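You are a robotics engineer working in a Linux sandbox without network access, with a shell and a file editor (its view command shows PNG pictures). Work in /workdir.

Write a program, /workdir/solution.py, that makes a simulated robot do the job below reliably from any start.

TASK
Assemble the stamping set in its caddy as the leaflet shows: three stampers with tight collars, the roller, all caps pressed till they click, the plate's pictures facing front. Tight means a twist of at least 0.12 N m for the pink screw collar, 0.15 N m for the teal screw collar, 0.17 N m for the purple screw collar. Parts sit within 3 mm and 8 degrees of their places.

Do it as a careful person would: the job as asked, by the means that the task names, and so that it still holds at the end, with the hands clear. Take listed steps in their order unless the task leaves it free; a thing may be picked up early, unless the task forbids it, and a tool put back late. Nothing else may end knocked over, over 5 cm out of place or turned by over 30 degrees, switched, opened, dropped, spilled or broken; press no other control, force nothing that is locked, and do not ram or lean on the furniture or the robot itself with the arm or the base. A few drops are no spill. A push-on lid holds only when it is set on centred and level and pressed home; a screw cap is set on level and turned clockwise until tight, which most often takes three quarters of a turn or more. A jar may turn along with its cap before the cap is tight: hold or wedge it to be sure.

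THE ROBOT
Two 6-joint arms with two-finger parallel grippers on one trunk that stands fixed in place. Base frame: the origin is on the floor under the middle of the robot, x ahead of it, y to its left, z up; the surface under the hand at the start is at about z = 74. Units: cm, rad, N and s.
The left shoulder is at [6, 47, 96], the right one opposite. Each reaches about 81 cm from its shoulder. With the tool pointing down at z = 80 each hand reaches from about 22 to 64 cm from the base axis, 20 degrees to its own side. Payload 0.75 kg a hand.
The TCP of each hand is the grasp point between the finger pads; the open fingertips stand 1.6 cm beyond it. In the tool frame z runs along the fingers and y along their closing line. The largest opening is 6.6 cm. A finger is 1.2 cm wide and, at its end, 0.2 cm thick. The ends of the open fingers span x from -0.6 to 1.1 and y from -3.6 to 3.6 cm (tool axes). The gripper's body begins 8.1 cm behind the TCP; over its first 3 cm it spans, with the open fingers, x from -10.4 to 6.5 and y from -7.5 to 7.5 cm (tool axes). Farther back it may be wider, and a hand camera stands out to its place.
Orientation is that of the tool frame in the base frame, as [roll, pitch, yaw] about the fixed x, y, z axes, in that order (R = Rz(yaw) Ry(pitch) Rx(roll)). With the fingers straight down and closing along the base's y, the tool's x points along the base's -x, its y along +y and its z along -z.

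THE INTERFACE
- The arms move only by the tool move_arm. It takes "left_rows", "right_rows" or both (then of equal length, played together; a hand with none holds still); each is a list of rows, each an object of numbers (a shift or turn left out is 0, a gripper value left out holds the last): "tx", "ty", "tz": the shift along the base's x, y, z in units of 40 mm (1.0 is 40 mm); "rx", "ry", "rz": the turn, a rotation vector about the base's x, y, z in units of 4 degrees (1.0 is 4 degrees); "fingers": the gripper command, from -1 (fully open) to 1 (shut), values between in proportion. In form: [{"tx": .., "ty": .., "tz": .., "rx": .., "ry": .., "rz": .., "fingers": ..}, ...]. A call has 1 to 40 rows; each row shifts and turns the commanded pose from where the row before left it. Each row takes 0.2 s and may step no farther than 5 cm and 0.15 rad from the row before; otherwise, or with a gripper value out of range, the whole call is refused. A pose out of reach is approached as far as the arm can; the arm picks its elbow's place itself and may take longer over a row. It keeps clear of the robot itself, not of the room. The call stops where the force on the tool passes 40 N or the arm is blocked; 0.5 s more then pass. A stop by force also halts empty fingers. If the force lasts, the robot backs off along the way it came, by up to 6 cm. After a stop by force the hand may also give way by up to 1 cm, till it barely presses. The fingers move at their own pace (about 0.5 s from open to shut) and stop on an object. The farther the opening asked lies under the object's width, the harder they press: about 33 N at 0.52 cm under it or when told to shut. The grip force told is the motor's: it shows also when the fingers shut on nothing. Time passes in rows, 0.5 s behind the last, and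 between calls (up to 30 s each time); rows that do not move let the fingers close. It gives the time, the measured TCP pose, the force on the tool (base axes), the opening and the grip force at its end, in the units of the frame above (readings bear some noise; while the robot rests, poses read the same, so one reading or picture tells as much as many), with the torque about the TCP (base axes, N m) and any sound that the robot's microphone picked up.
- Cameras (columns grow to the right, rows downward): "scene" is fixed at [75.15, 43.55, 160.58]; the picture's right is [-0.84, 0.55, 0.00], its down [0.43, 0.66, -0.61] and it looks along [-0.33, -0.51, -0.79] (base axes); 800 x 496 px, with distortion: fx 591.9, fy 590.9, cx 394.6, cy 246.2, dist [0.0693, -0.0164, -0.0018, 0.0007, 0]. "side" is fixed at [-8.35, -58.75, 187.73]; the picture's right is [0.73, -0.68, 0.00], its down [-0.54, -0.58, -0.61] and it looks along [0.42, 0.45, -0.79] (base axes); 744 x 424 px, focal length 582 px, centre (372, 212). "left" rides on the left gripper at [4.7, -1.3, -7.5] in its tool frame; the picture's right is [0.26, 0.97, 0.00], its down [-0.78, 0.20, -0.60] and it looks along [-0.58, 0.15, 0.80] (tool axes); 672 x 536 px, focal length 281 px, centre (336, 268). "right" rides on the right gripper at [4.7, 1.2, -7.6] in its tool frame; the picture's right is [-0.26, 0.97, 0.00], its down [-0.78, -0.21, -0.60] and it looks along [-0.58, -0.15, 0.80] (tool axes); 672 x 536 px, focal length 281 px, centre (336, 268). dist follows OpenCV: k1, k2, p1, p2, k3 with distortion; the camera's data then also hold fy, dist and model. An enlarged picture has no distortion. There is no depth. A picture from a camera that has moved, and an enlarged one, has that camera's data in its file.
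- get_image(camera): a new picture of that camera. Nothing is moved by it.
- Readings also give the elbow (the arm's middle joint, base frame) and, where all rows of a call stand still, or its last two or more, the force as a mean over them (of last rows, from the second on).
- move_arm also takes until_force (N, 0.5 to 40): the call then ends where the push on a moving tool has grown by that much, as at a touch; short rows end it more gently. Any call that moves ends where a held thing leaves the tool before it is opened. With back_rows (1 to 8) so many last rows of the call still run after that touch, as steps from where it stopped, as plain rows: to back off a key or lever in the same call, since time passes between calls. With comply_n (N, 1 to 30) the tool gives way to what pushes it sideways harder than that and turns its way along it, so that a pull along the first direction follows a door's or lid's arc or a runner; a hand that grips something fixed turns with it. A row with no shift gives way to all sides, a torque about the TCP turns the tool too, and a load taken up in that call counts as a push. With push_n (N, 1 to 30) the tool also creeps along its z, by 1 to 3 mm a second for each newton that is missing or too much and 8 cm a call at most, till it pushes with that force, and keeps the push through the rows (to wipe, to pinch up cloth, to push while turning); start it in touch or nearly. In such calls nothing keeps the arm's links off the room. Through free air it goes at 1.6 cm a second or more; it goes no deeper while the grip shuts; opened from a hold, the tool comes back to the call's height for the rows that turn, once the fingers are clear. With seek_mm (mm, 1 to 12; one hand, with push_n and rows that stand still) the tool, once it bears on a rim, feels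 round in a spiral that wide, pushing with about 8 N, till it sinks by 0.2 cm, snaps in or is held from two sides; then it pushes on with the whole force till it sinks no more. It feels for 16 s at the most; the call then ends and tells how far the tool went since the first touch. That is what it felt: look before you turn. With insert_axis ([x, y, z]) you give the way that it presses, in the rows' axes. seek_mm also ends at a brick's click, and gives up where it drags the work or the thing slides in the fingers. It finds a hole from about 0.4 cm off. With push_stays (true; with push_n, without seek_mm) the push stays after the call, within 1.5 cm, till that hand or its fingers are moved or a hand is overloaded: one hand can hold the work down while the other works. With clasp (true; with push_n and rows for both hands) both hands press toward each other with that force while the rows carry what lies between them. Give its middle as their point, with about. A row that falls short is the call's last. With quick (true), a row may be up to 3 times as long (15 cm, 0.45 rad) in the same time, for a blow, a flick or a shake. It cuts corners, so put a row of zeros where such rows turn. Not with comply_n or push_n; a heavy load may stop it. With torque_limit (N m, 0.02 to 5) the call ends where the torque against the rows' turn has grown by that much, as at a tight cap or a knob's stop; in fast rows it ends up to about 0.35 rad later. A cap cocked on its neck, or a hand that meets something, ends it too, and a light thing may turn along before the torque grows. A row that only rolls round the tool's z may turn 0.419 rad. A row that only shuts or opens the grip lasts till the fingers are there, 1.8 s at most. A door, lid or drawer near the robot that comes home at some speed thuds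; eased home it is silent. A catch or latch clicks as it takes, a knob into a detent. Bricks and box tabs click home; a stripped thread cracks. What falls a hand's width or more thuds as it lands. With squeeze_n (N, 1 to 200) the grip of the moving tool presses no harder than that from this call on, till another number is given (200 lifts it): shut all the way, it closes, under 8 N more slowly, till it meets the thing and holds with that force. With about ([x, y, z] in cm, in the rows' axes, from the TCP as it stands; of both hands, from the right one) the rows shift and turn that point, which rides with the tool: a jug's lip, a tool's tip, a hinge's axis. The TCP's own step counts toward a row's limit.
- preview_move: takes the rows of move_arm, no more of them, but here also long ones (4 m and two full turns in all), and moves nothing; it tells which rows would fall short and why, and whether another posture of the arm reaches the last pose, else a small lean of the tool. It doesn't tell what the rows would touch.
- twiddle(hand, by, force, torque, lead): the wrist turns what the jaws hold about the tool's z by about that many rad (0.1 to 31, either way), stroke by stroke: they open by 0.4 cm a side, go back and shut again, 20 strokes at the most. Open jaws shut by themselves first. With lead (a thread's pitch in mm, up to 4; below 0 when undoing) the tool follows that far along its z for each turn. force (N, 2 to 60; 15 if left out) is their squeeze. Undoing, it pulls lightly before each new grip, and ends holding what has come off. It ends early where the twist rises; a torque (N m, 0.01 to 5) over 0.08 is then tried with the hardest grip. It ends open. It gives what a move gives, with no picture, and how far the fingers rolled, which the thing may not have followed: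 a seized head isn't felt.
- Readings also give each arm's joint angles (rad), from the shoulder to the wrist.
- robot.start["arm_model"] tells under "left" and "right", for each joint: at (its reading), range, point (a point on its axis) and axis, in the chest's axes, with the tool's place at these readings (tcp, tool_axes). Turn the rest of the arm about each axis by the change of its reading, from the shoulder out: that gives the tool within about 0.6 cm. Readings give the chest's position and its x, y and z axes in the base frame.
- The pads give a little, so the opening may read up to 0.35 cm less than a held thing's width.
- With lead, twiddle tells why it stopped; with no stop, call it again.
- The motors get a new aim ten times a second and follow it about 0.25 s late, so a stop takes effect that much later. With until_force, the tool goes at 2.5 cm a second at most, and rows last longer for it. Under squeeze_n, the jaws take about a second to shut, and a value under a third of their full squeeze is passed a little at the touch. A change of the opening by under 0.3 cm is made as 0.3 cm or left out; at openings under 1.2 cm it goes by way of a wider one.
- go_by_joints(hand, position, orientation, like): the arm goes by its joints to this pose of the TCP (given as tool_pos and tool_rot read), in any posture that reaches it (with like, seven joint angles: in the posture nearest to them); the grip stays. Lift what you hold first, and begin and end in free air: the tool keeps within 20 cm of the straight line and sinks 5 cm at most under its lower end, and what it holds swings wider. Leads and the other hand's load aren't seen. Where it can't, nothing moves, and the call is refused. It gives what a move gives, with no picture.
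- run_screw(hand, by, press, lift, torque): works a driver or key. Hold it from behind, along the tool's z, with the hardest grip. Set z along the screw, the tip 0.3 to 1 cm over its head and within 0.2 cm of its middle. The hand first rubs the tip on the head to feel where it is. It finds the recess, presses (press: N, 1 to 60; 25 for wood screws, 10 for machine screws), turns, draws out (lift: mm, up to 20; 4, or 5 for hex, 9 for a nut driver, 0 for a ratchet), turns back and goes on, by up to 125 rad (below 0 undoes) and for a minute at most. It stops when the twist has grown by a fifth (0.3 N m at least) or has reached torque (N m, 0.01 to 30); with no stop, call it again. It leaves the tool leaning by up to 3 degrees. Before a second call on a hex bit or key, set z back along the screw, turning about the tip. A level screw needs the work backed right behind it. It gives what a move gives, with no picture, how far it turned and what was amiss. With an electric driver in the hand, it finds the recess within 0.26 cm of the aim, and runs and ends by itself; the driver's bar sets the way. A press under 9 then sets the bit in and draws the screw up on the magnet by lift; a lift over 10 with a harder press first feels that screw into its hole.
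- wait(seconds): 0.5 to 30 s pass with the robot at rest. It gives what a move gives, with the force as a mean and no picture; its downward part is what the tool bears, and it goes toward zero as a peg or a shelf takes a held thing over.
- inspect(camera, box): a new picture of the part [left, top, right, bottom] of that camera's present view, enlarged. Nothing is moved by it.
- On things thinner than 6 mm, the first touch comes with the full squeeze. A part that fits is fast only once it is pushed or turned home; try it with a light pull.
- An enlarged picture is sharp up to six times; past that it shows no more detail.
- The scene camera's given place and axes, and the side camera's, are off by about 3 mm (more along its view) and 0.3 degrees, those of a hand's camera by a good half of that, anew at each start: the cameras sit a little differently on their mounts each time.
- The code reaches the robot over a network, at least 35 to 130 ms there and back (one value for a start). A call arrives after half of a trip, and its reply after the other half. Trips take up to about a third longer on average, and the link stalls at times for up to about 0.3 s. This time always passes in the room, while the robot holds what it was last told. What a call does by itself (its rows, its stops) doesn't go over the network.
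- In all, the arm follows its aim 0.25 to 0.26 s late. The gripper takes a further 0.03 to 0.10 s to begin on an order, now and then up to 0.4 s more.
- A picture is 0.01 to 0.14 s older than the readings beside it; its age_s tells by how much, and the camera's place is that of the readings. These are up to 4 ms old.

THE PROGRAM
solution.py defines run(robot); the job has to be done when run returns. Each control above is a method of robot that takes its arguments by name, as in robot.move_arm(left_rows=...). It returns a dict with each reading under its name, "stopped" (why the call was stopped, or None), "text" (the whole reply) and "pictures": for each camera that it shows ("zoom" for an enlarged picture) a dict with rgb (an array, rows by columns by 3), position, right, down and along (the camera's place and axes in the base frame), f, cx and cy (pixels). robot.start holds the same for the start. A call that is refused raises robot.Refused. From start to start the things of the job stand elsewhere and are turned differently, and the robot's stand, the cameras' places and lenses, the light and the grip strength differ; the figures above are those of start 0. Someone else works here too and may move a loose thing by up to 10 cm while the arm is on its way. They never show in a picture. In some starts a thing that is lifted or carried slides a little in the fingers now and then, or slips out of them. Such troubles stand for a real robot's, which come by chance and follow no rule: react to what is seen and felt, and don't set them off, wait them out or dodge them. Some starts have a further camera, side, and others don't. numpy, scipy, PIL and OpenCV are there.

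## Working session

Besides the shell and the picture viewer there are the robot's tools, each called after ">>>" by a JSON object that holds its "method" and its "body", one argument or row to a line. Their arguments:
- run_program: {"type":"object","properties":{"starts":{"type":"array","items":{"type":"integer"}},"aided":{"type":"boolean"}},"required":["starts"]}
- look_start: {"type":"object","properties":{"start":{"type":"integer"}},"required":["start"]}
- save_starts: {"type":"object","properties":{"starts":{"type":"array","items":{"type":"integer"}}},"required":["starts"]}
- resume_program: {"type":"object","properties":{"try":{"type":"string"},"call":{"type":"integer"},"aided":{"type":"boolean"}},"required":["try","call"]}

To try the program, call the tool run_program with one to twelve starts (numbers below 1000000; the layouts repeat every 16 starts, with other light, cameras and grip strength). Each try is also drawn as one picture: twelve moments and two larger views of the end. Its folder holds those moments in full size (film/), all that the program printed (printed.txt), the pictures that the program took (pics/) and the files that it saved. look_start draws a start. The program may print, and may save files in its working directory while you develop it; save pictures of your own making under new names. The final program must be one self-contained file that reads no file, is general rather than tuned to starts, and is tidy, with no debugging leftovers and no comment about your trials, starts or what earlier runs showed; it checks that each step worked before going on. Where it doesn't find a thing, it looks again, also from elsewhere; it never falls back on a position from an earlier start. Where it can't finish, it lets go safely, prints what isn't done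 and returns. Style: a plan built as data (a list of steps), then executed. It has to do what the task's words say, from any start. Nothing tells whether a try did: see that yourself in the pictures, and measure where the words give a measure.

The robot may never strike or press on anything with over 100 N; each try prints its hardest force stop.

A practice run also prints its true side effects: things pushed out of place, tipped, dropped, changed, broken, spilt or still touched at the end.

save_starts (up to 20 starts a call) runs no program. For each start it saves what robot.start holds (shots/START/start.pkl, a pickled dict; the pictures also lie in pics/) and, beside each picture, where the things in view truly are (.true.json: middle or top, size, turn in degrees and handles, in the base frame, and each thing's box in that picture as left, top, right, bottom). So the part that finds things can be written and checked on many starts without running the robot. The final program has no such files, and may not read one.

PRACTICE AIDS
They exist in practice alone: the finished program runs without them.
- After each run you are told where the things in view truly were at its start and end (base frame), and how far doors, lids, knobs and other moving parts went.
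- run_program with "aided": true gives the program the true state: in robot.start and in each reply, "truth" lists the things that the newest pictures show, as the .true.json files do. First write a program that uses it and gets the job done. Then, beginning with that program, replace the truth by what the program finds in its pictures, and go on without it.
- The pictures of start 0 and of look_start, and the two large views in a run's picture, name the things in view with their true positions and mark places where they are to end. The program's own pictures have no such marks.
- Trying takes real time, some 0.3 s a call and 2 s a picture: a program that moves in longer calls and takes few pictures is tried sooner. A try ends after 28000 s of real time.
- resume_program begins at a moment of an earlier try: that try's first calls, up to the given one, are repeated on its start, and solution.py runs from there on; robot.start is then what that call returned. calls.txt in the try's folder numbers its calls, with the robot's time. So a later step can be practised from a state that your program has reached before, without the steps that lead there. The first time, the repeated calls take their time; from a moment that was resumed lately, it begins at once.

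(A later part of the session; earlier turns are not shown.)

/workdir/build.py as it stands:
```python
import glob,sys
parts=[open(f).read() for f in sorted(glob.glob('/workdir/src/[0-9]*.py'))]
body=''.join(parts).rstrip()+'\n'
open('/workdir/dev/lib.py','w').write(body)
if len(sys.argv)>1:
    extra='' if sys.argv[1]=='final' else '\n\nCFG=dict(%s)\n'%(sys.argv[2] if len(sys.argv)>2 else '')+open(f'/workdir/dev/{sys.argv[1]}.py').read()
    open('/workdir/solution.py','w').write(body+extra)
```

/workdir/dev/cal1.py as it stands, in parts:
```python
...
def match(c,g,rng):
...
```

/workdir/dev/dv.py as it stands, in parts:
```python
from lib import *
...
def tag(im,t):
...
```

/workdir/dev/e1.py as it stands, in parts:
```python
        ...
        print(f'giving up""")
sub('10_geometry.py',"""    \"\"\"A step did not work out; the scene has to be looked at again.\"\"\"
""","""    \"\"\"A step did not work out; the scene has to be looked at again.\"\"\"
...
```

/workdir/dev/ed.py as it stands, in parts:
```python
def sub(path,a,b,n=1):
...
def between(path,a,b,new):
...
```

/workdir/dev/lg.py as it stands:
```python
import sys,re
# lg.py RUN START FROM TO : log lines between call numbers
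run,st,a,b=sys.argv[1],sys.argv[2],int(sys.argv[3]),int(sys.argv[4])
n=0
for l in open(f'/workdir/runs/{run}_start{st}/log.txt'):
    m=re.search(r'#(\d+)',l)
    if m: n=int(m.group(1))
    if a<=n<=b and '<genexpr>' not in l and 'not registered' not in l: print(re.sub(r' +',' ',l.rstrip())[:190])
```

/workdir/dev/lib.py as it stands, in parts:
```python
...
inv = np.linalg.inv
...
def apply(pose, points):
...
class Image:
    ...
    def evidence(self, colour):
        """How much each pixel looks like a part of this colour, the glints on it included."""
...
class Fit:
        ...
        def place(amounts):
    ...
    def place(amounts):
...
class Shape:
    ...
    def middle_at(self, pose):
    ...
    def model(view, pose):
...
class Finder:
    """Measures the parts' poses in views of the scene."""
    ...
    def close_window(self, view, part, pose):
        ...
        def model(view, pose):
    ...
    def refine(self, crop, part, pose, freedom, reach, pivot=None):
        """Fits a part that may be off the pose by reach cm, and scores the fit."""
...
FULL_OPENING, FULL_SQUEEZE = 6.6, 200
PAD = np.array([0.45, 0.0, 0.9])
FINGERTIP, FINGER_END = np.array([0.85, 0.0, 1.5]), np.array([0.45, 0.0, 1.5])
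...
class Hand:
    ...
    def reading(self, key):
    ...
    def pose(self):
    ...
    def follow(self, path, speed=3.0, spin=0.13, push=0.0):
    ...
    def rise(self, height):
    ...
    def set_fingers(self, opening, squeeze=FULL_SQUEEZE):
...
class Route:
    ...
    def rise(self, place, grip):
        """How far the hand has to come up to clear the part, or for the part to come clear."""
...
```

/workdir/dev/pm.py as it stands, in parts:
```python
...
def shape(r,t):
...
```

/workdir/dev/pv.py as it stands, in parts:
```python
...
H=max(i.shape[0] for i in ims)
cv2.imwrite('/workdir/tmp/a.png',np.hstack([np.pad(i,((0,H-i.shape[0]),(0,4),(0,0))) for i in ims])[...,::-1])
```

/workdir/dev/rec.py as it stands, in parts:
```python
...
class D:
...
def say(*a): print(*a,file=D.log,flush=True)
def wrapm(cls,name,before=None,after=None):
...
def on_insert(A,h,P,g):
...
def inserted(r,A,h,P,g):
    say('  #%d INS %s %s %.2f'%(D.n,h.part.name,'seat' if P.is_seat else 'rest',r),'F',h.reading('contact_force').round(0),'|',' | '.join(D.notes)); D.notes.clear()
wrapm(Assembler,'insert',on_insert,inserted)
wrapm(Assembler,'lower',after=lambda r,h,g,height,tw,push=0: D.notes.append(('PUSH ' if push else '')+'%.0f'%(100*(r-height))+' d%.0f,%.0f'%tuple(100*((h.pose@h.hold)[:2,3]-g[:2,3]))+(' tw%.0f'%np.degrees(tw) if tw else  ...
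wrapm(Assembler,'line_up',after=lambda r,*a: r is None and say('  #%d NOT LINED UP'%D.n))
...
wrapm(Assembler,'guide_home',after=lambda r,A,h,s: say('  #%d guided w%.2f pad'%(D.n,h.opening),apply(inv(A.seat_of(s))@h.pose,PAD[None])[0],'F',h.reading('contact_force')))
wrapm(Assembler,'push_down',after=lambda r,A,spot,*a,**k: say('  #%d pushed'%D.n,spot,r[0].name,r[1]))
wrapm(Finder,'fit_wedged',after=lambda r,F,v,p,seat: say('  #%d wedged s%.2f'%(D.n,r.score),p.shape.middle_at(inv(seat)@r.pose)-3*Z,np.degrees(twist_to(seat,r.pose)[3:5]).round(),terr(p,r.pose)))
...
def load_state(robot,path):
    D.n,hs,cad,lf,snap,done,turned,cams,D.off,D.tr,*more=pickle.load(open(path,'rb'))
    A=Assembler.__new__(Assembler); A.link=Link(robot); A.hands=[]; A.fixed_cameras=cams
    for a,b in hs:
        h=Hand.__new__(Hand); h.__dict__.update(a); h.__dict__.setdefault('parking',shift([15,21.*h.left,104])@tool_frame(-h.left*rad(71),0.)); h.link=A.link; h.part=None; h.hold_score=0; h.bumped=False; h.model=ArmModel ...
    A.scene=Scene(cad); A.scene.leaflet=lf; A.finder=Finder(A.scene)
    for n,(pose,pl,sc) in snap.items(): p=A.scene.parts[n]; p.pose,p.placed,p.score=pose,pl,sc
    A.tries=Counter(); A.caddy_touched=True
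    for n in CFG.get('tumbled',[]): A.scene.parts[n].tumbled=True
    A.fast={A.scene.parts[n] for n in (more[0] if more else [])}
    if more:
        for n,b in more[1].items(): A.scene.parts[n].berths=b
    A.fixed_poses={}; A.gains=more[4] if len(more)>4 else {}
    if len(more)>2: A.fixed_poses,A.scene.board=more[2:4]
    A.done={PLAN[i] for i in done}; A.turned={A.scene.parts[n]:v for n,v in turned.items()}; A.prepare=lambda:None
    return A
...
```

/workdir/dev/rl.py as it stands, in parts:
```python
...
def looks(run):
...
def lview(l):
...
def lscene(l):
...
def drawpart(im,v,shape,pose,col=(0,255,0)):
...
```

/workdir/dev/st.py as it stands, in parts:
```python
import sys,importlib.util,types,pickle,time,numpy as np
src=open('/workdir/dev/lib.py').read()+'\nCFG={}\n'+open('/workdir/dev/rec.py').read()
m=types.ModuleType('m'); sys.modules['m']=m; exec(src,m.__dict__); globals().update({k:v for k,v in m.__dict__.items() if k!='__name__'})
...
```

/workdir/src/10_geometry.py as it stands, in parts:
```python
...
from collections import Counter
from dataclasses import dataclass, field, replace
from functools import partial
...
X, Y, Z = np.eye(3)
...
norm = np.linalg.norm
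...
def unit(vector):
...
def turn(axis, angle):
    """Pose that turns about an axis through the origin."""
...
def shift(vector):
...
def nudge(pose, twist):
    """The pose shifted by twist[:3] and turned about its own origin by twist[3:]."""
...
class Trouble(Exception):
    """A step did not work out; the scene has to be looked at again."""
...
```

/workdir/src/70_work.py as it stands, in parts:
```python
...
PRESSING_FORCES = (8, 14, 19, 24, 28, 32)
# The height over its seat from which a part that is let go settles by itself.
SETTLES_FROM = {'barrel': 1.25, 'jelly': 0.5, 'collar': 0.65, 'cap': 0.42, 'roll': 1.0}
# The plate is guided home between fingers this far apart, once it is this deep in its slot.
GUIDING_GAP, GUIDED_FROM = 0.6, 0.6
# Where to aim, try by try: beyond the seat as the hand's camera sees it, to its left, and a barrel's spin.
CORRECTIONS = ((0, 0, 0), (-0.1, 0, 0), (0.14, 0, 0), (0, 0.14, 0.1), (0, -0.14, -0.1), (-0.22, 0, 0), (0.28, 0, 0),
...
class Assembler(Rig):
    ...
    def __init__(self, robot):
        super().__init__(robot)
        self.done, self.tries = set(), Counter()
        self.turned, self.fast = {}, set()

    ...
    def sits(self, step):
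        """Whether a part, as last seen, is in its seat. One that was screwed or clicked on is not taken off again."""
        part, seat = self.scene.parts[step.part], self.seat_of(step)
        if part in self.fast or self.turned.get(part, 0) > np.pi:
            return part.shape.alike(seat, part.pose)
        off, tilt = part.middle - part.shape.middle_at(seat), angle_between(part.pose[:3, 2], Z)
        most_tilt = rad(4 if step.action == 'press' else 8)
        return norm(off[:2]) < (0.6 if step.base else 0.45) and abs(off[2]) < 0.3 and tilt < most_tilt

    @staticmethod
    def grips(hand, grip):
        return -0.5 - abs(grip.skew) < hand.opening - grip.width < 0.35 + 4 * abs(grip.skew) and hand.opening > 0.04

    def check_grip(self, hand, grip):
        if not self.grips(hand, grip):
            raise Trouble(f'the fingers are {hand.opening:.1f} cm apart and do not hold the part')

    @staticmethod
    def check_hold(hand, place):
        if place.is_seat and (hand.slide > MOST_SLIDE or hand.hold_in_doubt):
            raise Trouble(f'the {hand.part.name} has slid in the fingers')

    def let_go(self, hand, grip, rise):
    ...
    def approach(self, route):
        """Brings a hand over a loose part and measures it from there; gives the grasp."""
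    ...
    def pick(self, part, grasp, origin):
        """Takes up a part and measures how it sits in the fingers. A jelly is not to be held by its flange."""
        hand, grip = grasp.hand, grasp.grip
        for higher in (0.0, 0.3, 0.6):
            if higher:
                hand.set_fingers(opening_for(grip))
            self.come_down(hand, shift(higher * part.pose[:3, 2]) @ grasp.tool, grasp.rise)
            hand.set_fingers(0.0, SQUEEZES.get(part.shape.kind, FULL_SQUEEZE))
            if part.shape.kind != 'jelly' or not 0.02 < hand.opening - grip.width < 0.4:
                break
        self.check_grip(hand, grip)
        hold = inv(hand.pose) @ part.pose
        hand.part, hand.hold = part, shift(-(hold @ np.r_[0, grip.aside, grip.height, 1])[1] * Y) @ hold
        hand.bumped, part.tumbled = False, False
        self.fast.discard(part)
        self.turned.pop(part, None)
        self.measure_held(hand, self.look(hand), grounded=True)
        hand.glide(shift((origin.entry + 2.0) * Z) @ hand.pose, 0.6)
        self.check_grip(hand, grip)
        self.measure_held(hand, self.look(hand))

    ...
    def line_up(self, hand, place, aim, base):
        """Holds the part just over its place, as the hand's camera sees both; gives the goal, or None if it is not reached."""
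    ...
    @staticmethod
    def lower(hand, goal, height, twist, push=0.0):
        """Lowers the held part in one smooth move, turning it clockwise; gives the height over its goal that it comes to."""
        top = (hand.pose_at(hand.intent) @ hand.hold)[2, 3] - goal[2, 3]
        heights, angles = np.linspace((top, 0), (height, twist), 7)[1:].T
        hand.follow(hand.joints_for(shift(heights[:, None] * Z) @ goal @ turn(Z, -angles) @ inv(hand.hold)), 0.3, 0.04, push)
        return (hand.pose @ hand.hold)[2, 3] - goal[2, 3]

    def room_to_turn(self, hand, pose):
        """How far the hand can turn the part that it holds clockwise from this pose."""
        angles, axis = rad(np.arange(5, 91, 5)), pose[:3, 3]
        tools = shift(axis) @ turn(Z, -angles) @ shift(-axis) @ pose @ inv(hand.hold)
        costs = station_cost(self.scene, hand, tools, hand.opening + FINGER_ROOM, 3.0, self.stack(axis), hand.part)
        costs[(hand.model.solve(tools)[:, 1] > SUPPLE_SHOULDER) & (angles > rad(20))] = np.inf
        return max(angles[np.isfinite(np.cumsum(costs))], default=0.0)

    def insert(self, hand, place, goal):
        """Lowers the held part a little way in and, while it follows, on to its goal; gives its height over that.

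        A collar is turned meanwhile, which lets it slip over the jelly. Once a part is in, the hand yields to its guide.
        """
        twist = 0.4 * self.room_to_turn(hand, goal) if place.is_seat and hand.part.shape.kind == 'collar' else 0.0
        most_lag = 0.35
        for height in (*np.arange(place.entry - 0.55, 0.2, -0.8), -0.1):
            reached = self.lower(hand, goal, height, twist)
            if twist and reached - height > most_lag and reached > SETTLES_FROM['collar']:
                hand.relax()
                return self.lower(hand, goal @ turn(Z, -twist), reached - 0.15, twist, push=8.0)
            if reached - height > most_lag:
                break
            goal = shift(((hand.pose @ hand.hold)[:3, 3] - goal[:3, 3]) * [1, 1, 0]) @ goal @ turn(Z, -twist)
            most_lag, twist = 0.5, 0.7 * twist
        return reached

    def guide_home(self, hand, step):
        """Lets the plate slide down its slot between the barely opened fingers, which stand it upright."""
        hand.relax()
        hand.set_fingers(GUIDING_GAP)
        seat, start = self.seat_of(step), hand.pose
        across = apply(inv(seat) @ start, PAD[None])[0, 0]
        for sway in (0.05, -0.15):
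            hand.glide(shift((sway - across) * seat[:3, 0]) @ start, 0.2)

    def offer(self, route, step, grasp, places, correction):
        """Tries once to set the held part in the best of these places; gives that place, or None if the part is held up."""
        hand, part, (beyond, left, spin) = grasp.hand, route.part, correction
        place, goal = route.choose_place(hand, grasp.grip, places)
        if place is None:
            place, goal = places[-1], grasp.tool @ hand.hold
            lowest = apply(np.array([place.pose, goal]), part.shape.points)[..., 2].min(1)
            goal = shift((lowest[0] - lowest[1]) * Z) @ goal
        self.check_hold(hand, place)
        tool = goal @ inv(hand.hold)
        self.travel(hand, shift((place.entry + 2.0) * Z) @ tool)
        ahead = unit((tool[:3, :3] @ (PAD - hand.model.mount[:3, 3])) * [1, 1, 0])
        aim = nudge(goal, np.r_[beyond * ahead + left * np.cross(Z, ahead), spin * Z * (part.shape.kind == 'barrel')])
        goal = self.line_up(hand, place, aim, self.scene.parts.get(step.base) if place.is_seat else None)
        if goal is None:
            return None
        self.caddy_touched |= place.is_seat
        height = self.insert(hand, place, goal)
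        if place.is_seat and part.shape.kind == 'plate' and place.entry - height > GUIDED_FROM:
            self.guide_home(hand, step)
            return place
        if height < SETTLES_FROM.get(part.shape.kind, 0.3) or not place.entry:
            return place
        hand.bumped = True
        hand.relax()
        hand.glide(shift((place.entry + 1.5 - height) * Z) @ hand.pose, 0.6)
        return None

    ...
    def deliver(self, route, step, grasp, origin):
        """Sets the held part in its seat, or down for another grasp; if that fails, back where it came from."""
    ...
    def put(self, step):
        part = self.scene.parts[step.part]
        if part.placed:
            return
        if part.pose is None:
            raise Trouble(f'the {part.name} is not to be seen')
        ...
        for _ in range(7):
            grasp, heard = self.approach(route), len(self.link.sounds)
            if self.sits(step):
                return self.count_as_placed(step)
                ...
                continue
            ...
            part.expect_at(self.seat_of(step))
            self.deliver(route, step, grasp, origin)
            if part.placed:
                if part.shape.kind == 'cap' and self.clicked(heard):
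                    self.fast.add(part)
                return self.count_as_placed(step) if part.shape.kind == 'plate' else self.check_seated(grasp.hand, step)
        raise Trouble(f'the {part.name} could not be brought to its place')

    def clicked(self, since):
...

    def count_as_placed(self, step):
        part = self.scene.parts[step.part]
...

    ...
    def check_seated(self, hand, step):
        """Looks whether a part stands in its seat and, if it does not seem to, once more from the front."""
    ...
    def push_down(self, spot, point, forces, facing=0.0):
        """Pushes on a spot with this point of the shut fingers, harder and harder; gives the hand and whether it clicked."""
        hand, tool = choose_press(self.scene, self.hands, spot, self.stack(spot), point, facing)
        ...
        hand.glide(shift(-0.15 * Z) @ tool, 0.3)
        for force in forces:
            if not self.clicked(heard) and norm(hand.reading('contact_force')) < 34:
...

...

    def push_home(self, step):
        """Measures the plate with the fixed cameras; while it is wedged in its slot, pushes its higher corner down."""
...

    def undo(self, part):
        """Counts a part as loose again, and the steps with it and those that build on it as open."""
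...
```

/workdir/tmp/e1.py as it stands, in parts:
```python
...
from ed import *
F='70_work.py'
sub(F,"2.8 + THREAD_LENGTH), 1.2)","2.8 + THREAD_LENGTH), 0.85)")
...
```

```bash
cd /workdir; cat > dev/ex.py <<'E'
import glob,re,sys,collections
T=collections.defaultdict(list)
for f in sorted(glob.glob(f'/workdir/runs/{sys.argv[1]}_start*/exp.txt')):
    r=collections.defaultdict(list); h=''
    for l in open(f):
        m=re.match(r'V(\d+) (\w) e(\S+) depth (\S+) true (\S+)',l)
        if m and '158' not in f: r[m[1]].append('%.1f'%float(m[4])+('R' if 'RESCUE' in l else '')); T[m[1]].append((float(m[4]),'RESCUE' in l)); h=m[2]+m[3]
    print(f.split('start')[1][:3],h,' | '.join('V%s '%v+' '.join(xs) for v,xs in r.items()))
for v,xs in T.items(): print(v,len(xs),'deep',sum(x>0.8 and not r for x,r in xs),'rescued',sum(x>0.8 and r for x,r in xs),'half',sum(0.33<x<=0.8 for x,r in xs),'out',sum(x<=0.33 for x,r in xs))
E
python dev/ex.py 050; grep -h RESCUE runs/050_start1{45,47,50,56}/exp.txt | sed 's/ \+/ /g; s/ yaw [-.0-9]*//' | cut -c1-150 | head -24; python dev/lg.py 050 158 175 212 | cut -c1-130 | grep -v "^ *File\|^ *\^\|^ *~" | head -24
```

```text
145 l1.6 V4 1.6 1.6 0.1R 0.5R 0.1R 0.1R | V5 1.2 1.5 0.7R 0.4R 0.6R 0.3R | V6 0.4R 0.4R 0.3R 0.4R 0.1R 0.5R | V7 1.6 1.6 1.5R 0.6R 0.5R 0.5R
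147 r1.6 V4 1.5R 0.5R 0.1R 0.1R 1.4R 0.6R | V5 0.5R 0.5R 0.4R 0.6R 1.4 0.5R | V6 0.6R 0.5R 0.6R 1.3R 0.4R 0.6R | V7 1.3 0.6R 1.4 1.4 1.4 0.5R
150 r1.1 V4 1.2 1.1 0.2R 1.1R 0.7R 1.1 | V5 0.9 1.4 1.2 1.3 1.0R 1.1 | V6 1.1 1.1 0.8 1.1 1.0 1.1 | V7 0.9 1.1 1.2 1.1 1.0 1.1
156 l0.9 V4 1.3 1.2 1.1 0.9 1.1 1.1 | V5 0.6R 0.3R 0.9 0.9 0.9 0.9 | V6 0.9R 0.9 1.0 0.7R 0.8 0.8R | V7 1.2 1.0 0.6R 0.9 0.8 0.9
158  
4 24 deep 11 rescued 3 half 4 out 6
5 24 deep 12 rescued 1 half 9 out 2
6 24 deep 8 rescued 2 half 12 out 2
7 24 deep 16 rescued 1 half 7 out 0
V6 l e1.6 depth 0.42 true 0.4 err [ 0. 0. -0.1] at [-0. 0.] 1 -> [-0.2 0.3] 3 Fz-5 27 d33,3|47 d15,-11|RESCUE|51 d29,-26|58 d24,-53
V6 l e1.6 depth 0.39 true 0.4 err [ 0. -0.1 0.1] at [-0.1 0.1] 1 -> [-0.4 0.4] 2 Fz-4 33 d9,15|90 d26,-8|RESCUE|57 d20,-14|61 d11,-39
V4 l e1.6 depth 0.13 true 0.1 err [-0. -0. 0.1] at [-0. -0.2] 1 -> [-0.1 0.3] 2 Fz-2 31 d3,-6|88 d16,-13|RESCUE|90 d30,-32|87 d9,-38
V5 l e1.6 depth 0.67 true 0.7 err [-0. -0. 0.1] at [-0. -0.1] 1 -> [-0.2 0.3] 2 Fz9 30 d-9,2|56 d-6,-20|RESCUE|24 d2,-9|103 d22,-16
V6 l e1.6 depth 0.26 true 0.3 err [ 0. -0.1 0.1] at [-0. 0.] 1 -> [-0.3 0.4] 2 Fz-2 31 d14,-11|86 d33,-21|RESCUE|88 d41,-33|74 d23,-44
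V7 l e1.6 depth 1.52 true 1.6 err [ 0.1 -0.2 0.1] at [-0.1 0. ] 1 -> [-0.3 0.3] 1 Fz4 34 d16,-8|42 d-7,-19|RESCUE|23 d7,-25|18 d2,-9
V4 l e1.6 depth 0.48 true 0.5 err [ 0. -0. 0.1] at [-0. -0.2] 1 -> [-0.3 0.4] 1 Fz-2 30 d18,-3|87 d9,-36|RESCUE|88 d12,-39|52 d-3,-41
V5 l e1.6 depth 0.37 true 0.4 err [ 0.1 -0.2 0.1] at [-0. 0.] 1 -> [-0.3 0.5] 1 Fz-2 33 d27,10|90 d33,-20|RESCUE|93 d40,-32|63 d8,-37
V6 l e1.6 depth 0.43 true 0.5 err [0.1 0. 0.1] at [-0.1 0. ] 1 -> [-0.4 0.4] 1 Fz-2 31 d18,6|88 d37,-18|RESCUE|89 d40,-27|57 d9,-33
V7 l e1.6 depth 0.55 true 0.6 err [-0. -0.1 0. ] at [-0. -0.1] 1 -> [-0.3 0.4] 1 Fz-4 29 d10,-2|88 d13,-39|RESCUE|92 d24,-54|45 d-0,-49
V4 l e1.6 depth 0.10 true 0.2 err [ 0.1 -0. 0.1] at [-0.1 -0.3] 1 -> [-0.1 0.1] 1 Fz-1 29 d23,1|87 d23,-30|RESCUE|89 d22,-40|90 d13,-60
V5 l e1.6 depth 0.59 true 0.6 err [-0. 0. 0.] at [-0. -0.2] 1 -> [-0.4 0.4] 1 Fz-4 33 d7,-2|88 d20,-33|RESCUE|75 d13,-30|41 d2,-31
V6 l e1.6 depth 0.13 true 0.1 err [ 0. -0. 0.1] at [-0. 0.1] 1 -> [-0.2 0.4] 2 Fz-1 32 d20,4|88 d35,-9|RESCUE|89 d44,-24|87 d28,-37
V7 l e1.6 depth 0.47 true 0.5 err [ 0. -0. 0.1] at [-0. -0.2] 1 -> [-0.4 0.5] 1 Fz-3 29 d10,-7|87 d21,-43|RESCUE|89 d30,-55|53 d-4,-38
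V4 l e1.6 depth 0.15 true 0.2 err [ 0. -0. 0.] at [-0.1 -0.2] 0 -> [-0.2 0.2] 2 Fz-2 26 d-1,1|85 d7,-40|RESCUE|85 d21,-53|85 d5,-56
V5 l e1.6 depth 0.26 true 0.3 err [-0. -0. 0.] at [-0. -0.1] 0 -> [-0.3 0.3] 1 Fz-2 26 d9,-2|86 d20,-27|RESCUE|85 d25,-37|74 d11,-53
V6 l e1.6 depth 0.50 true 0.5 err [-0. -0.1 -0. ] at [-0. 0.1] 0 -> [-0.4 0.5] 1 Fz-2 29 d6,-9|84 d30,-30|RESCUE|85 d33,-39|50 d7,-32
V7 l e1.6 depth 0.51 true 0.5 err [ 0. -0.1 0. ] at [-0. -0.1] 0 -> [-0.4 0.5] 1 Fz-3 28 d14,-1|83 d15,-29|RESCUE|83 d27,-47|49 d-5,-38
V4 r e1.6 depth 1.52 true 1.6 err [-0. -0. 0.1] at [-0. 0.3] 1 -> [-0. 0.] 1 Fz5 17 d-2,2|39 d-3,18|RESCUE|12 d8,20|18 d13,9
V5 r e1.6 depth 0.53 true 0.8 err [-0. -0.1 0.4] at [-0. 0.3] 2 -> [-0.2 -0.2] 4 Fz-4 47 d4,6|94 d18,41|RESCUE|47 d27,5|47 d22,35
V6 r e1.6 depth 0.62 true 0.9 err [-0. -0.2 0.3] at [-0. 0.2] 3 -> [-0.2 -0.2] 4 Fz-6 30 d-13,3|70 d25,11|RESCUE|37 d33,5|38 d29,32
V4 r e1.6 depth 0.46 true 0.7 err [ 0. -0.2 0.4] at [-0. 0.5] 3 -> [-0.1 -0.2] 4 Fz-3 46 d8,14|89 d1,59|RESCUE|89 d15,64|54 d11,26
V5 r e1.6 depth 0.49 true 0.8 err [-0.1 -0.2 0.3] at [0.1 0.3] 2 -> [-0.1 -0.2] 4 Fz-4 42 d8,13|90 d14,35|RESCUE|94 d32,53|51 d24,31
V6 r e1.6 depth 0.49 true 0.8 err [-0.1 -0.2 0.3] at [-0. 0.2] 2 -> [-0.2 -0.2] 4 Fz-4 37 d-4,23|85 d20,28|RESCUE|87 d32,42|51 d29,20
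 #183 held s0.98 sup0.98 w0.10 foot [ 3.34 -0.02 5.64] err [-0.03 -0.04 0.55] tilt 9/11
 place seat right tilt 12 az -41 camz -0.1 q [ 0.74 1.04 0.66 -0.15 1.45 2.46]
 #188 held s0.98 sup0.98 w0.10 foot [ 3.39 -0.01 5.62] err [-0.07 0.05 0.6 ] tilt 8/9
 #197 held s0.99 sup0.99 w0.10 foot [ 3.43 -0.02 5.61] err [0.03 0. 0.62] tilt 9/10
 #202 held s0.99 sup0.99 w0.10 foot [ 3.45 -0.01 5.6 ] err [-0. 0.02 0.55] tilt 9/10
 #211 held s0.98 sup0.98 w0.10 foot [ 3.63 -0.04 5.47] err [-0.03 -0.04 0.41] tilt 10/12
 place NONE
Traceback (most recent call last):
ValueError: matmul: Input operand 0 does not have enough dimensions (has 0, gufunc core with signature (n?,k),(k,m?)->(n?,m?) requ

 TROUBLE #211 matmul: Input operand 0 does not have enough dimensions (has 0, gufunc core with signature (n?,k),(k,m?)->(n?,m?) re
```

```bash
cd /workdir; python build.py; cd dev; cat > pq.py <<'E'
from rl import *
import sys
from multiprocessing import Pool
V={'old':(0.05,0.07,0),'z15n4':(0.15,0.04,0),'z15n2':(0.15,0.02,0),'z25n3':(0.25,0.03,0)}
def one(run):
    L=[l for l in looks(run) if l['held']=='plate'][:34]; out={}
    C=[]
    for l in L[1:]:
        v=lview(l); sc=lscene(l); C.append((l,v,Finder(sc),sc.parts['plate']))
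    for name,(sz,nod,_) in V.items():
        hold=L[1]['hold']; E=[]
        for l,v,F,part in C:
            tool=l['tool']; pose=tool@hold; pad=apply(tool,PAD[None])[0]; closing=tool[:3,1]; crop=F.close_window(v,part,pose)
            turns=np.c_[closing*nod,pose[:3,2]*0,np.cross(pose[:3,2],closing)*0.012]
            fr=np.block([[np.diag([0.05,0.05,sz]),np.zeros((3,3))],[np.zeros((3,3)),turns]])
            s=F.refine(crop,part,pose,fr,0.25,pad); hold=inv(tool)@s.pose
            t=l['truth']['plate']; E.append(part.shape.middle_at(s.pose)-l['off']-t['centre'])
        E=np.array(E)[1:]; out[name]='z %.2f/%.2f y %.2f'%(np.sqrt((E[:,2]**2).mean()),abs(E[:,2]).max(),E[:,1].std())
    return run+' '+' | '.join(k+' '+v for k,v in out.items())
if __name__=='__main__':
    with Pool(2) as p:
        for r in p.imap(one,sys.argv[1:]): print(r,flush=True)
E
time OMP_NUM_THREADS=1 timeout 560 python pq.py 048_start158 050_start158 050_start147 049_start157 049_start144 049_start152 048_start150 049_start145 2>&1 | tail
```

```text
050_start158 old z 0.27/0.81 y 0.88 | z15n4 z 0.30/0.88 y 0.72 | z15n2 z 0.31/0.89 y 0.59 | z25n3 z 0.32/0.84 y 0.71
050_start147 old z 0.24/0.34 y 0.03 | z15n4 z 0.15/0.23 y 0.05 | z15n2 z 0.15/0.22 y 0.04 | z25n3 z 0.12/0.23 y 0.03
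049_start157 old z 0.15/0.22 y 0.06 | z15n4 z 0.13/0.29 y 0.05 | z15n2 z 0.20/0.46 y 0.04 | z25n3 z 0.21/0.55 y 0.05
049_start144 old z 0.03/0.08 y 0.03 | z15n4 z 0.04/0.13 y 0.04 | z15n2 z 0.05/0.12 y 0.04 | z25n3 z 0.06/0.16 y 0.03
049_start152 old z 0.09/0.20 y 0.06 | z15n4 z 0.11/0.24 y 0.04 | z15n2 z 0.16/0.29 y 0.07 | z25n3 z 0.11/0.20 y 0.04
048_start150 old z 0.04/0.12 y 0.03 | z15n4 z 0.03/0.08 y 0.04 | z15n2 z 0.05/0.11 y 0.04 | z25n3 z 0.06/0.12 y 0.03
049_start145 old z 0.05/0.10 y 0.04 | z15n4 z 0.05/0.11 y 0.05 | z15n2 z 0.06/0.16 y 0.04 | z25n3 z 0.04/0.10 y 0.05
pics 123 looks 83
pics 131 looks 91
pics 123 looks 83
real	3m1.538s
user	5m15.031s
sys	0m3.180s
```

```bash
cd /workdir/dev; python - <<'E'
from ed import *
sub('70_work.py','''    def guide_home(self, hand, step):''','''    def sweep_in(self, hand, place, goal, sweep):
        """Lowers the plate into its slot, drawing it along by the sweep lest it jam; gives its height over its goal."""
        self.lower(hand, goal, place.entry - 0.45)
        reached = self.lower(hand, shift(sweep) @ goal, place.entry - 1.0)
        if reached < place.entry - 0.6:
            reached = self.lower(hand, self.yielded(hand, goal), -0.1)
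        return reached

    def guide_home(self, hand, step):''')
sub('70_work.py','def lower(hand, goal, height, twist, push=0.0):','def lower(hand, goal, height, twist=0.0, push=0.0):')
sub('70_work.py','''            goal = shift(((hand.pose @ hand.hold)[:3, 3] - goal[:3, 3]) * [1, 1, 0]) @ goal @ turn(Z, -twist)
''','''            goal = self.yielded(hand, goal) @ turn(Z, -twist)
''')
sub('70_work.py','''    def room_to_turn(self''','''    @staticmethod
    def yielded(hand, goal):
        """The goal, shifted to lie right under the held part."""
        return shift(((hand.pose @ hand.hold)[:3, 3] - goal[:3, 3]) * [1, 1, 0]) @ goal

    def room_to_turn(self''')
between('70_work.py','''        ahead = unit((tool[:3, :3]''','''        if height < SETTLES_FROM.get''','''        ahead = unit((tool[:3, :3] @ (PAD - hand.model.mount[:3, 3])) * [1, 1, 0])
        slotting = place.is_seat and part.shape.kind == 'plate'
        sweep = slotting * PLATE_SWEEP * place.pose[:3, 1] * np.sign(place.pose[:3, 1] @ (hand.model.shoulder - goal[:3, 3]))
        aim = nudge(goal, np.r_[beyond * ahead + left * np.cross(Z, ahead) - sweep / 2, spin * Z * (part.shape.kind == 'barrel')])
        goal = self.line_up(hand, place, aim, self.scene.parts.get(step.base) if place.is_seat else None)
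        if goal is None:
            return None
        self.caddy_touched |= place.is_seat
        height = self.sweep_in(hand, place, goal, sweep) if slotting else self.insert(hand, place, goal)
        if slotting and place.entry - height > GUIDED_FROM:
            self.guide_home(hand, step)
            return place
''')
sub('70_work.py','''# The plate is guided home between fingers this far apart, once it is this deep in its slot.
GUIDING_GAP, GUIDED_FROM = 0.6, 0.6
''','''# The plate is drawn this far toward the hand's shoulder as it enters its slot.
PLATE_SWEEP = 0.45
# It is guided home between fingers this far apart, once it is this deep in the slot.
GUIDING_GAP, GUIDED_FROM = 0.6, 0.65
''')
sub('70_work.py',"'cap': 0.42","'cap': 0.32")
between('70_work.py','''        for force in forces:''','''    def push_home''','''        with suppress(Stopped):
            for force in forces:
                if not self.clicked(heard) and norm(hand.reading('contact_force')) < 34:
                    hand.follow([hand.intent], 0.5, push=force)
        hand.follow([hand.intent], 0.8)
        hand.rise(2.5)
        hand.set_fingers(FULL_OPENING)
        return hand

    def press(self, step):
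        """Presses a cap till it clicks; one that has clicked as it was set on is pressed home all the same."""
        cap = self.scene.parts[step.part]
        top = apply(cap.pose, cap.shape.height * Z[None])[0]
        with self.listening(cap):
            hand = self.push_down(top, FINGERTIP, PRESSING_FORCES)
        if cap not in self.fast:
            self.undo(cap)
            self.misfits.add(cap)
            raise Trouble(f'the {cap.name} did not click')
        self.check_seated(hand, step)

''')
sub('70_work.py','gives the hand and whether it clicked."""','gives the hand."""')
sub('70_work.py','''    def count_as_placed(self''','''    @contextmanager
    def listening(self, part):
        """Counts a cap as fast if it clicks meanwhile, whatever else happens."""
        heard = len(self.link.sounds)
        try:
            yield
        finally:
            if part.shape.kind == 'cap' and self.clicked(heard):
                self.fast.add(part)

    def count_as_placed(self''')
sub('70_work.py','''            grasp, heard = self.approach(route), len(self.link.sounds)
            if self.sits(step):''','''            grasp = self.approach(route)
            if self.sits(step) and part not in self.misfits:''')
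sub('70_work.py','''            self.deliver(route, step, grasp, origin)
            if part.placed:
                if part.shape.kind == 'cap' and self.clicked(heard):
                    self.fast.add(part)
''','''            with self.listening(part):
                self.deliver(route, step, grasp, origin)
            if part.placed:
''')
sub('70_work.py','''        self.fast.discard(part)
''','''        self.fast.discard(part)
        self.misfits.discard(part)
''')
sub('70_work.py','self.turned, self.fast = {}, set()','self.turned, self.fast, self.misfits = {}, set(), set()')
sub('10_geometry.py','from dataclasses import','from contextlib import contextmanager, suppress\nfrom dataclasses import')
sub('/workdir/dev/rec.py',"say('  #%d pushed'%D.n,spot,r[0].name,r[1]))","say('  #%d pushed'%D.n,spot,r.name))")
sub('/workdir/dev/rec.py',"A.tries=Counter(); A.caddy_touched=True","A.tries=Counter(); A.caddy_touched=True; A.misfits=set()")
sub('/workdir/dev/rec.py',"wrapm(Assembler,'insert',on_insert,inserted)","wrapm(Assembler,'insert',on_insert,inserted)\nwrapm(Assembler,'sweep_in',lambda A,h,P,g,s:on_insert(A,h,P,g),lambda r,A,h,P,g,s:inserted(r,A,h,P,g))")
sub('/workdir/dev/rec.py',"lambda r,h,g,height,tw,push=0:","lambda r,h,g,height,tw=0,push=0:")
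E
cd ..; python build.py; cd dev; cat > lv.py <<'E'
from rl import *
import sys
# lv.py PART RUN:N ... : crops round a part with its believed pose
name=sys.argv[1].replace('_',' '); ims=[]
for a in sys.argv[2:]:
    run,n=a.split(':'); L=looks(run); l=min(L,key=lambda l:abs(l['n']-int(n))); v=lview(l); sc=lscene(l); p=sc.parts[name]
    t=l['truth'][name]; c=np.array(t['centre'])+l['off']
    crop=v.crop(c,6,26); im=np.ascontiguousarray(np.clip(crop.rgb,0,255).astype(np.uint8))
    ev=(np.clip(crop.evidence(p.shape.colour),0,1)*255).astype(np.uint8)[...,None].repeat(3,2)
    if p.pose is not None: drawpart(ev,crop,p.shape,p.pose)
    ims.append(np.vstack([tag(im,a+' #%d'%l['n']),ev])); print(l['n'],l['gain'])
cv2.imwrite('/workdir/tmp/a.png',np.hstack(ims)[...,::-1])
E
python lv.py purple_jelly 048_start158:187 048_start158:193 048_start158:298 048_start158:398
```

```text
187 [1.06 1.01 0.92]
193 [1.06 1.01 0.92]
298 [1.06 1.01 0.92]
398 [1.06 1.01 0.92]Traceback (most recent call last):
  File "/workdir/dev/lv.py", line 12, in <module>
    cv2.imwrite('/workdir/tmp/a.png',np.hstack(ims)[...,::-1])
                                     ~~~~~~~~~^^^^^
    return _nx.concatenate(arrs, 1, dtype=dtype, casting=casting)
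           ~~~~~~~~~~~~~~~^^^^^^^^^^^^^^^^^^^^^^^^^^^^^^^^^^^^^^^
ValueError: all the input array dimensions except for the concatenation axis must match exactly, but along dimension 0, the array at index 0 has size 580 and the array at index 1 has size 624
```

View /workdir/tmp/a.png

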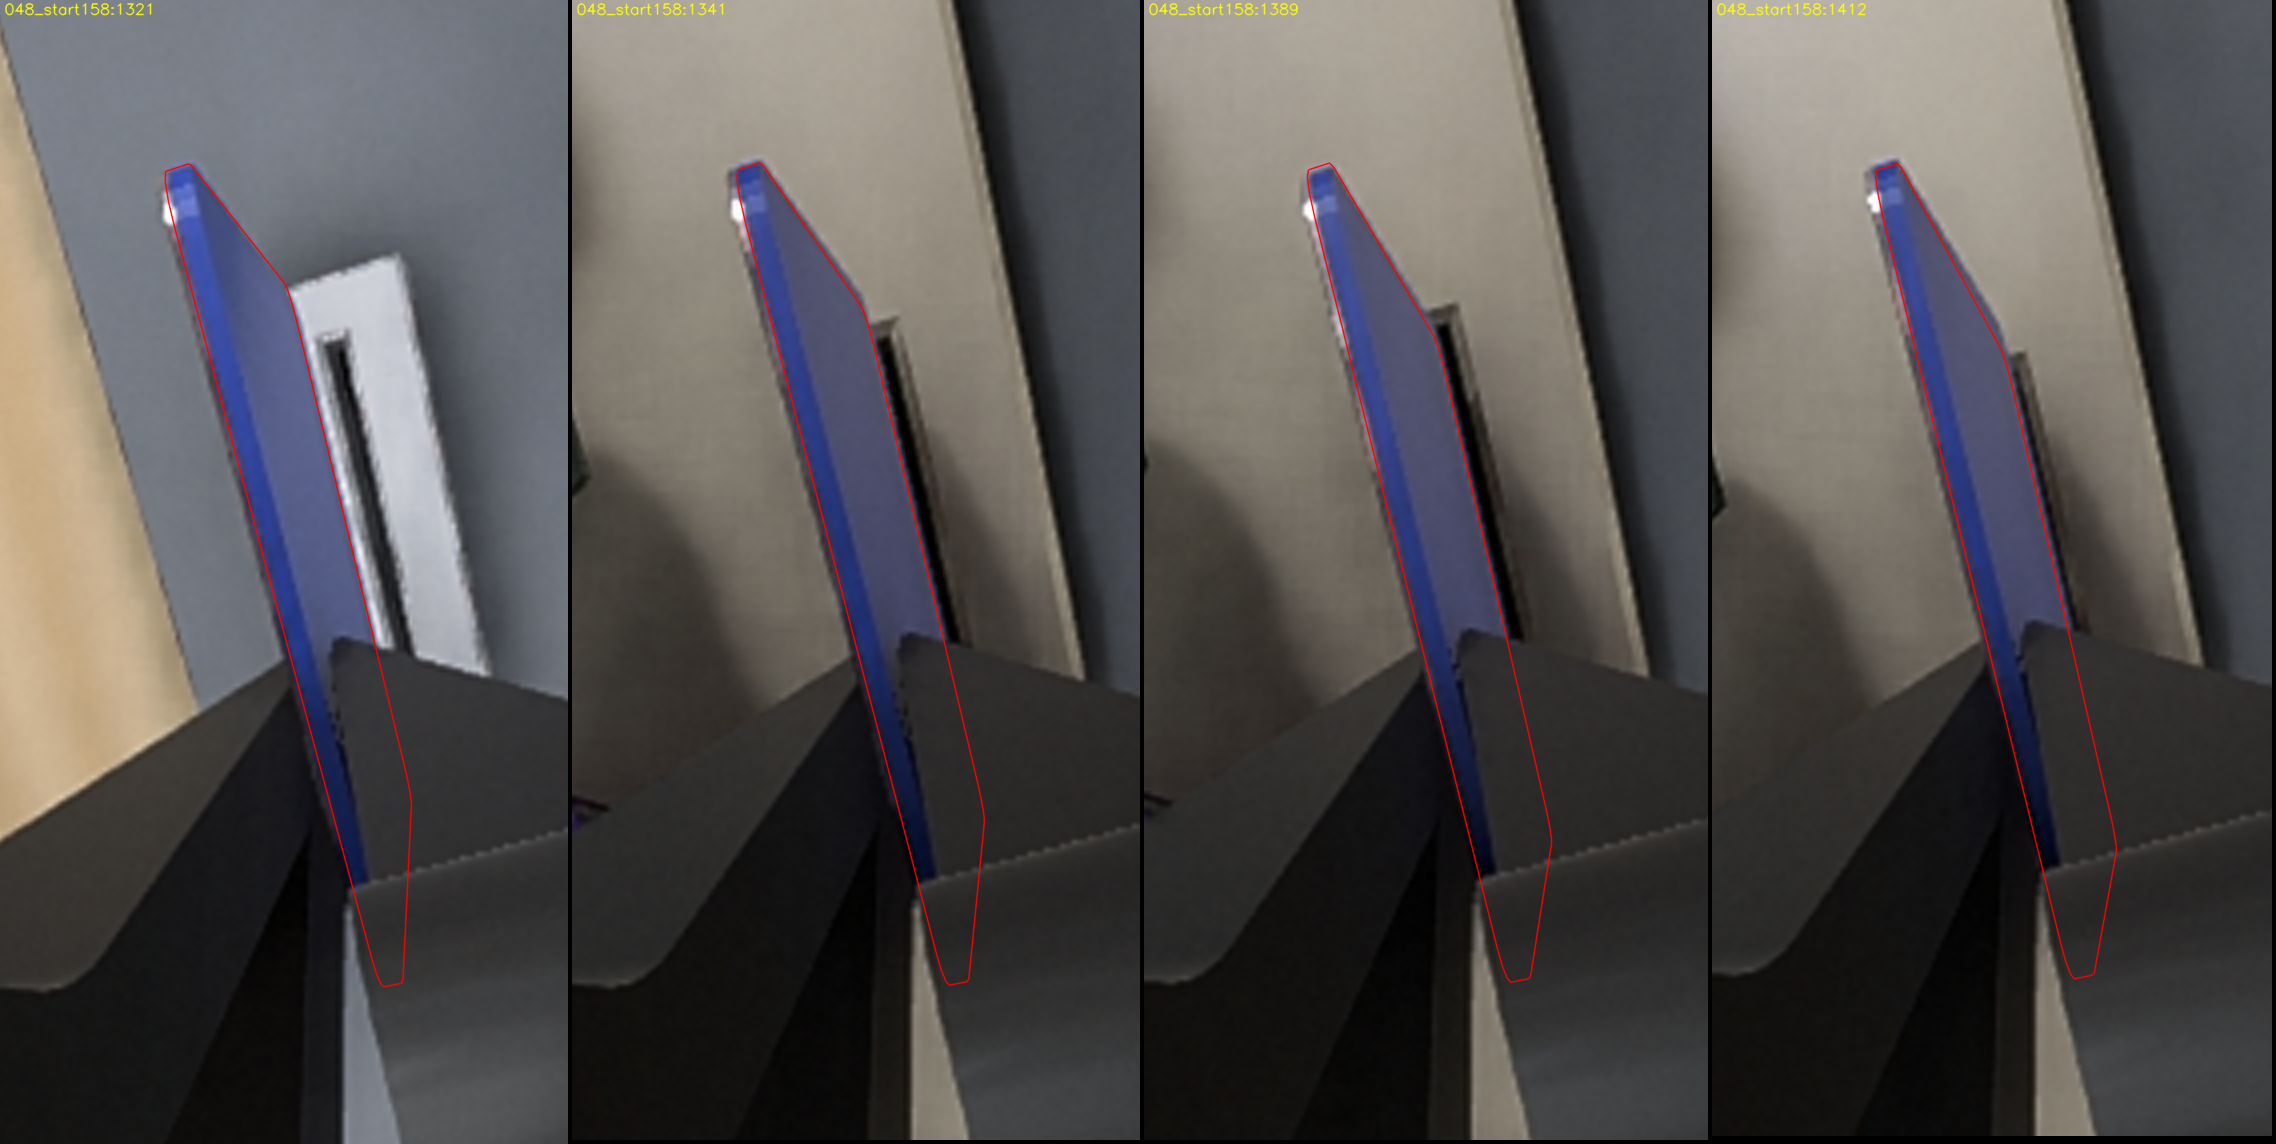

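```bash
cd /workdir; ls; wc -l src/*.py; cat build.py
```

```text
build.py
dev
pics
runs
shots
solution.py
src
start0
tmp
   105 src/10_geometry.py
   130 src/20_arm.py
   291 src/30_view.py
   177 src/35_caddy.py
   181 src/40_parts.py
   126 src/45_scene.py
   336 src/46_find.py
   237 src/50_hand.py
   268 src/55_planner.py
   275 src/60_rig.py
   594 src/70_work.py
  2720 total
import glob,sys
parts=[open(f).read() for f in sorted(glob.glob('/workdir/src/[0-9]*.py'))]
body=''.join(parts).rstrip()+'\n'
open('/workdir/dev/lib.py','w').write(body)
if len(sys.argv)>1:
    extra='' if sys.argv[1]=='final' else '\n\nCFG=dict(%s)\n'%(sys.argv[2] if len(sys.argv)>2 else '')+open(f'/workdir/dev/{sys.argv[1]}.py').read()
    open('/workdir/solution.py','w').write(body+extra)
```

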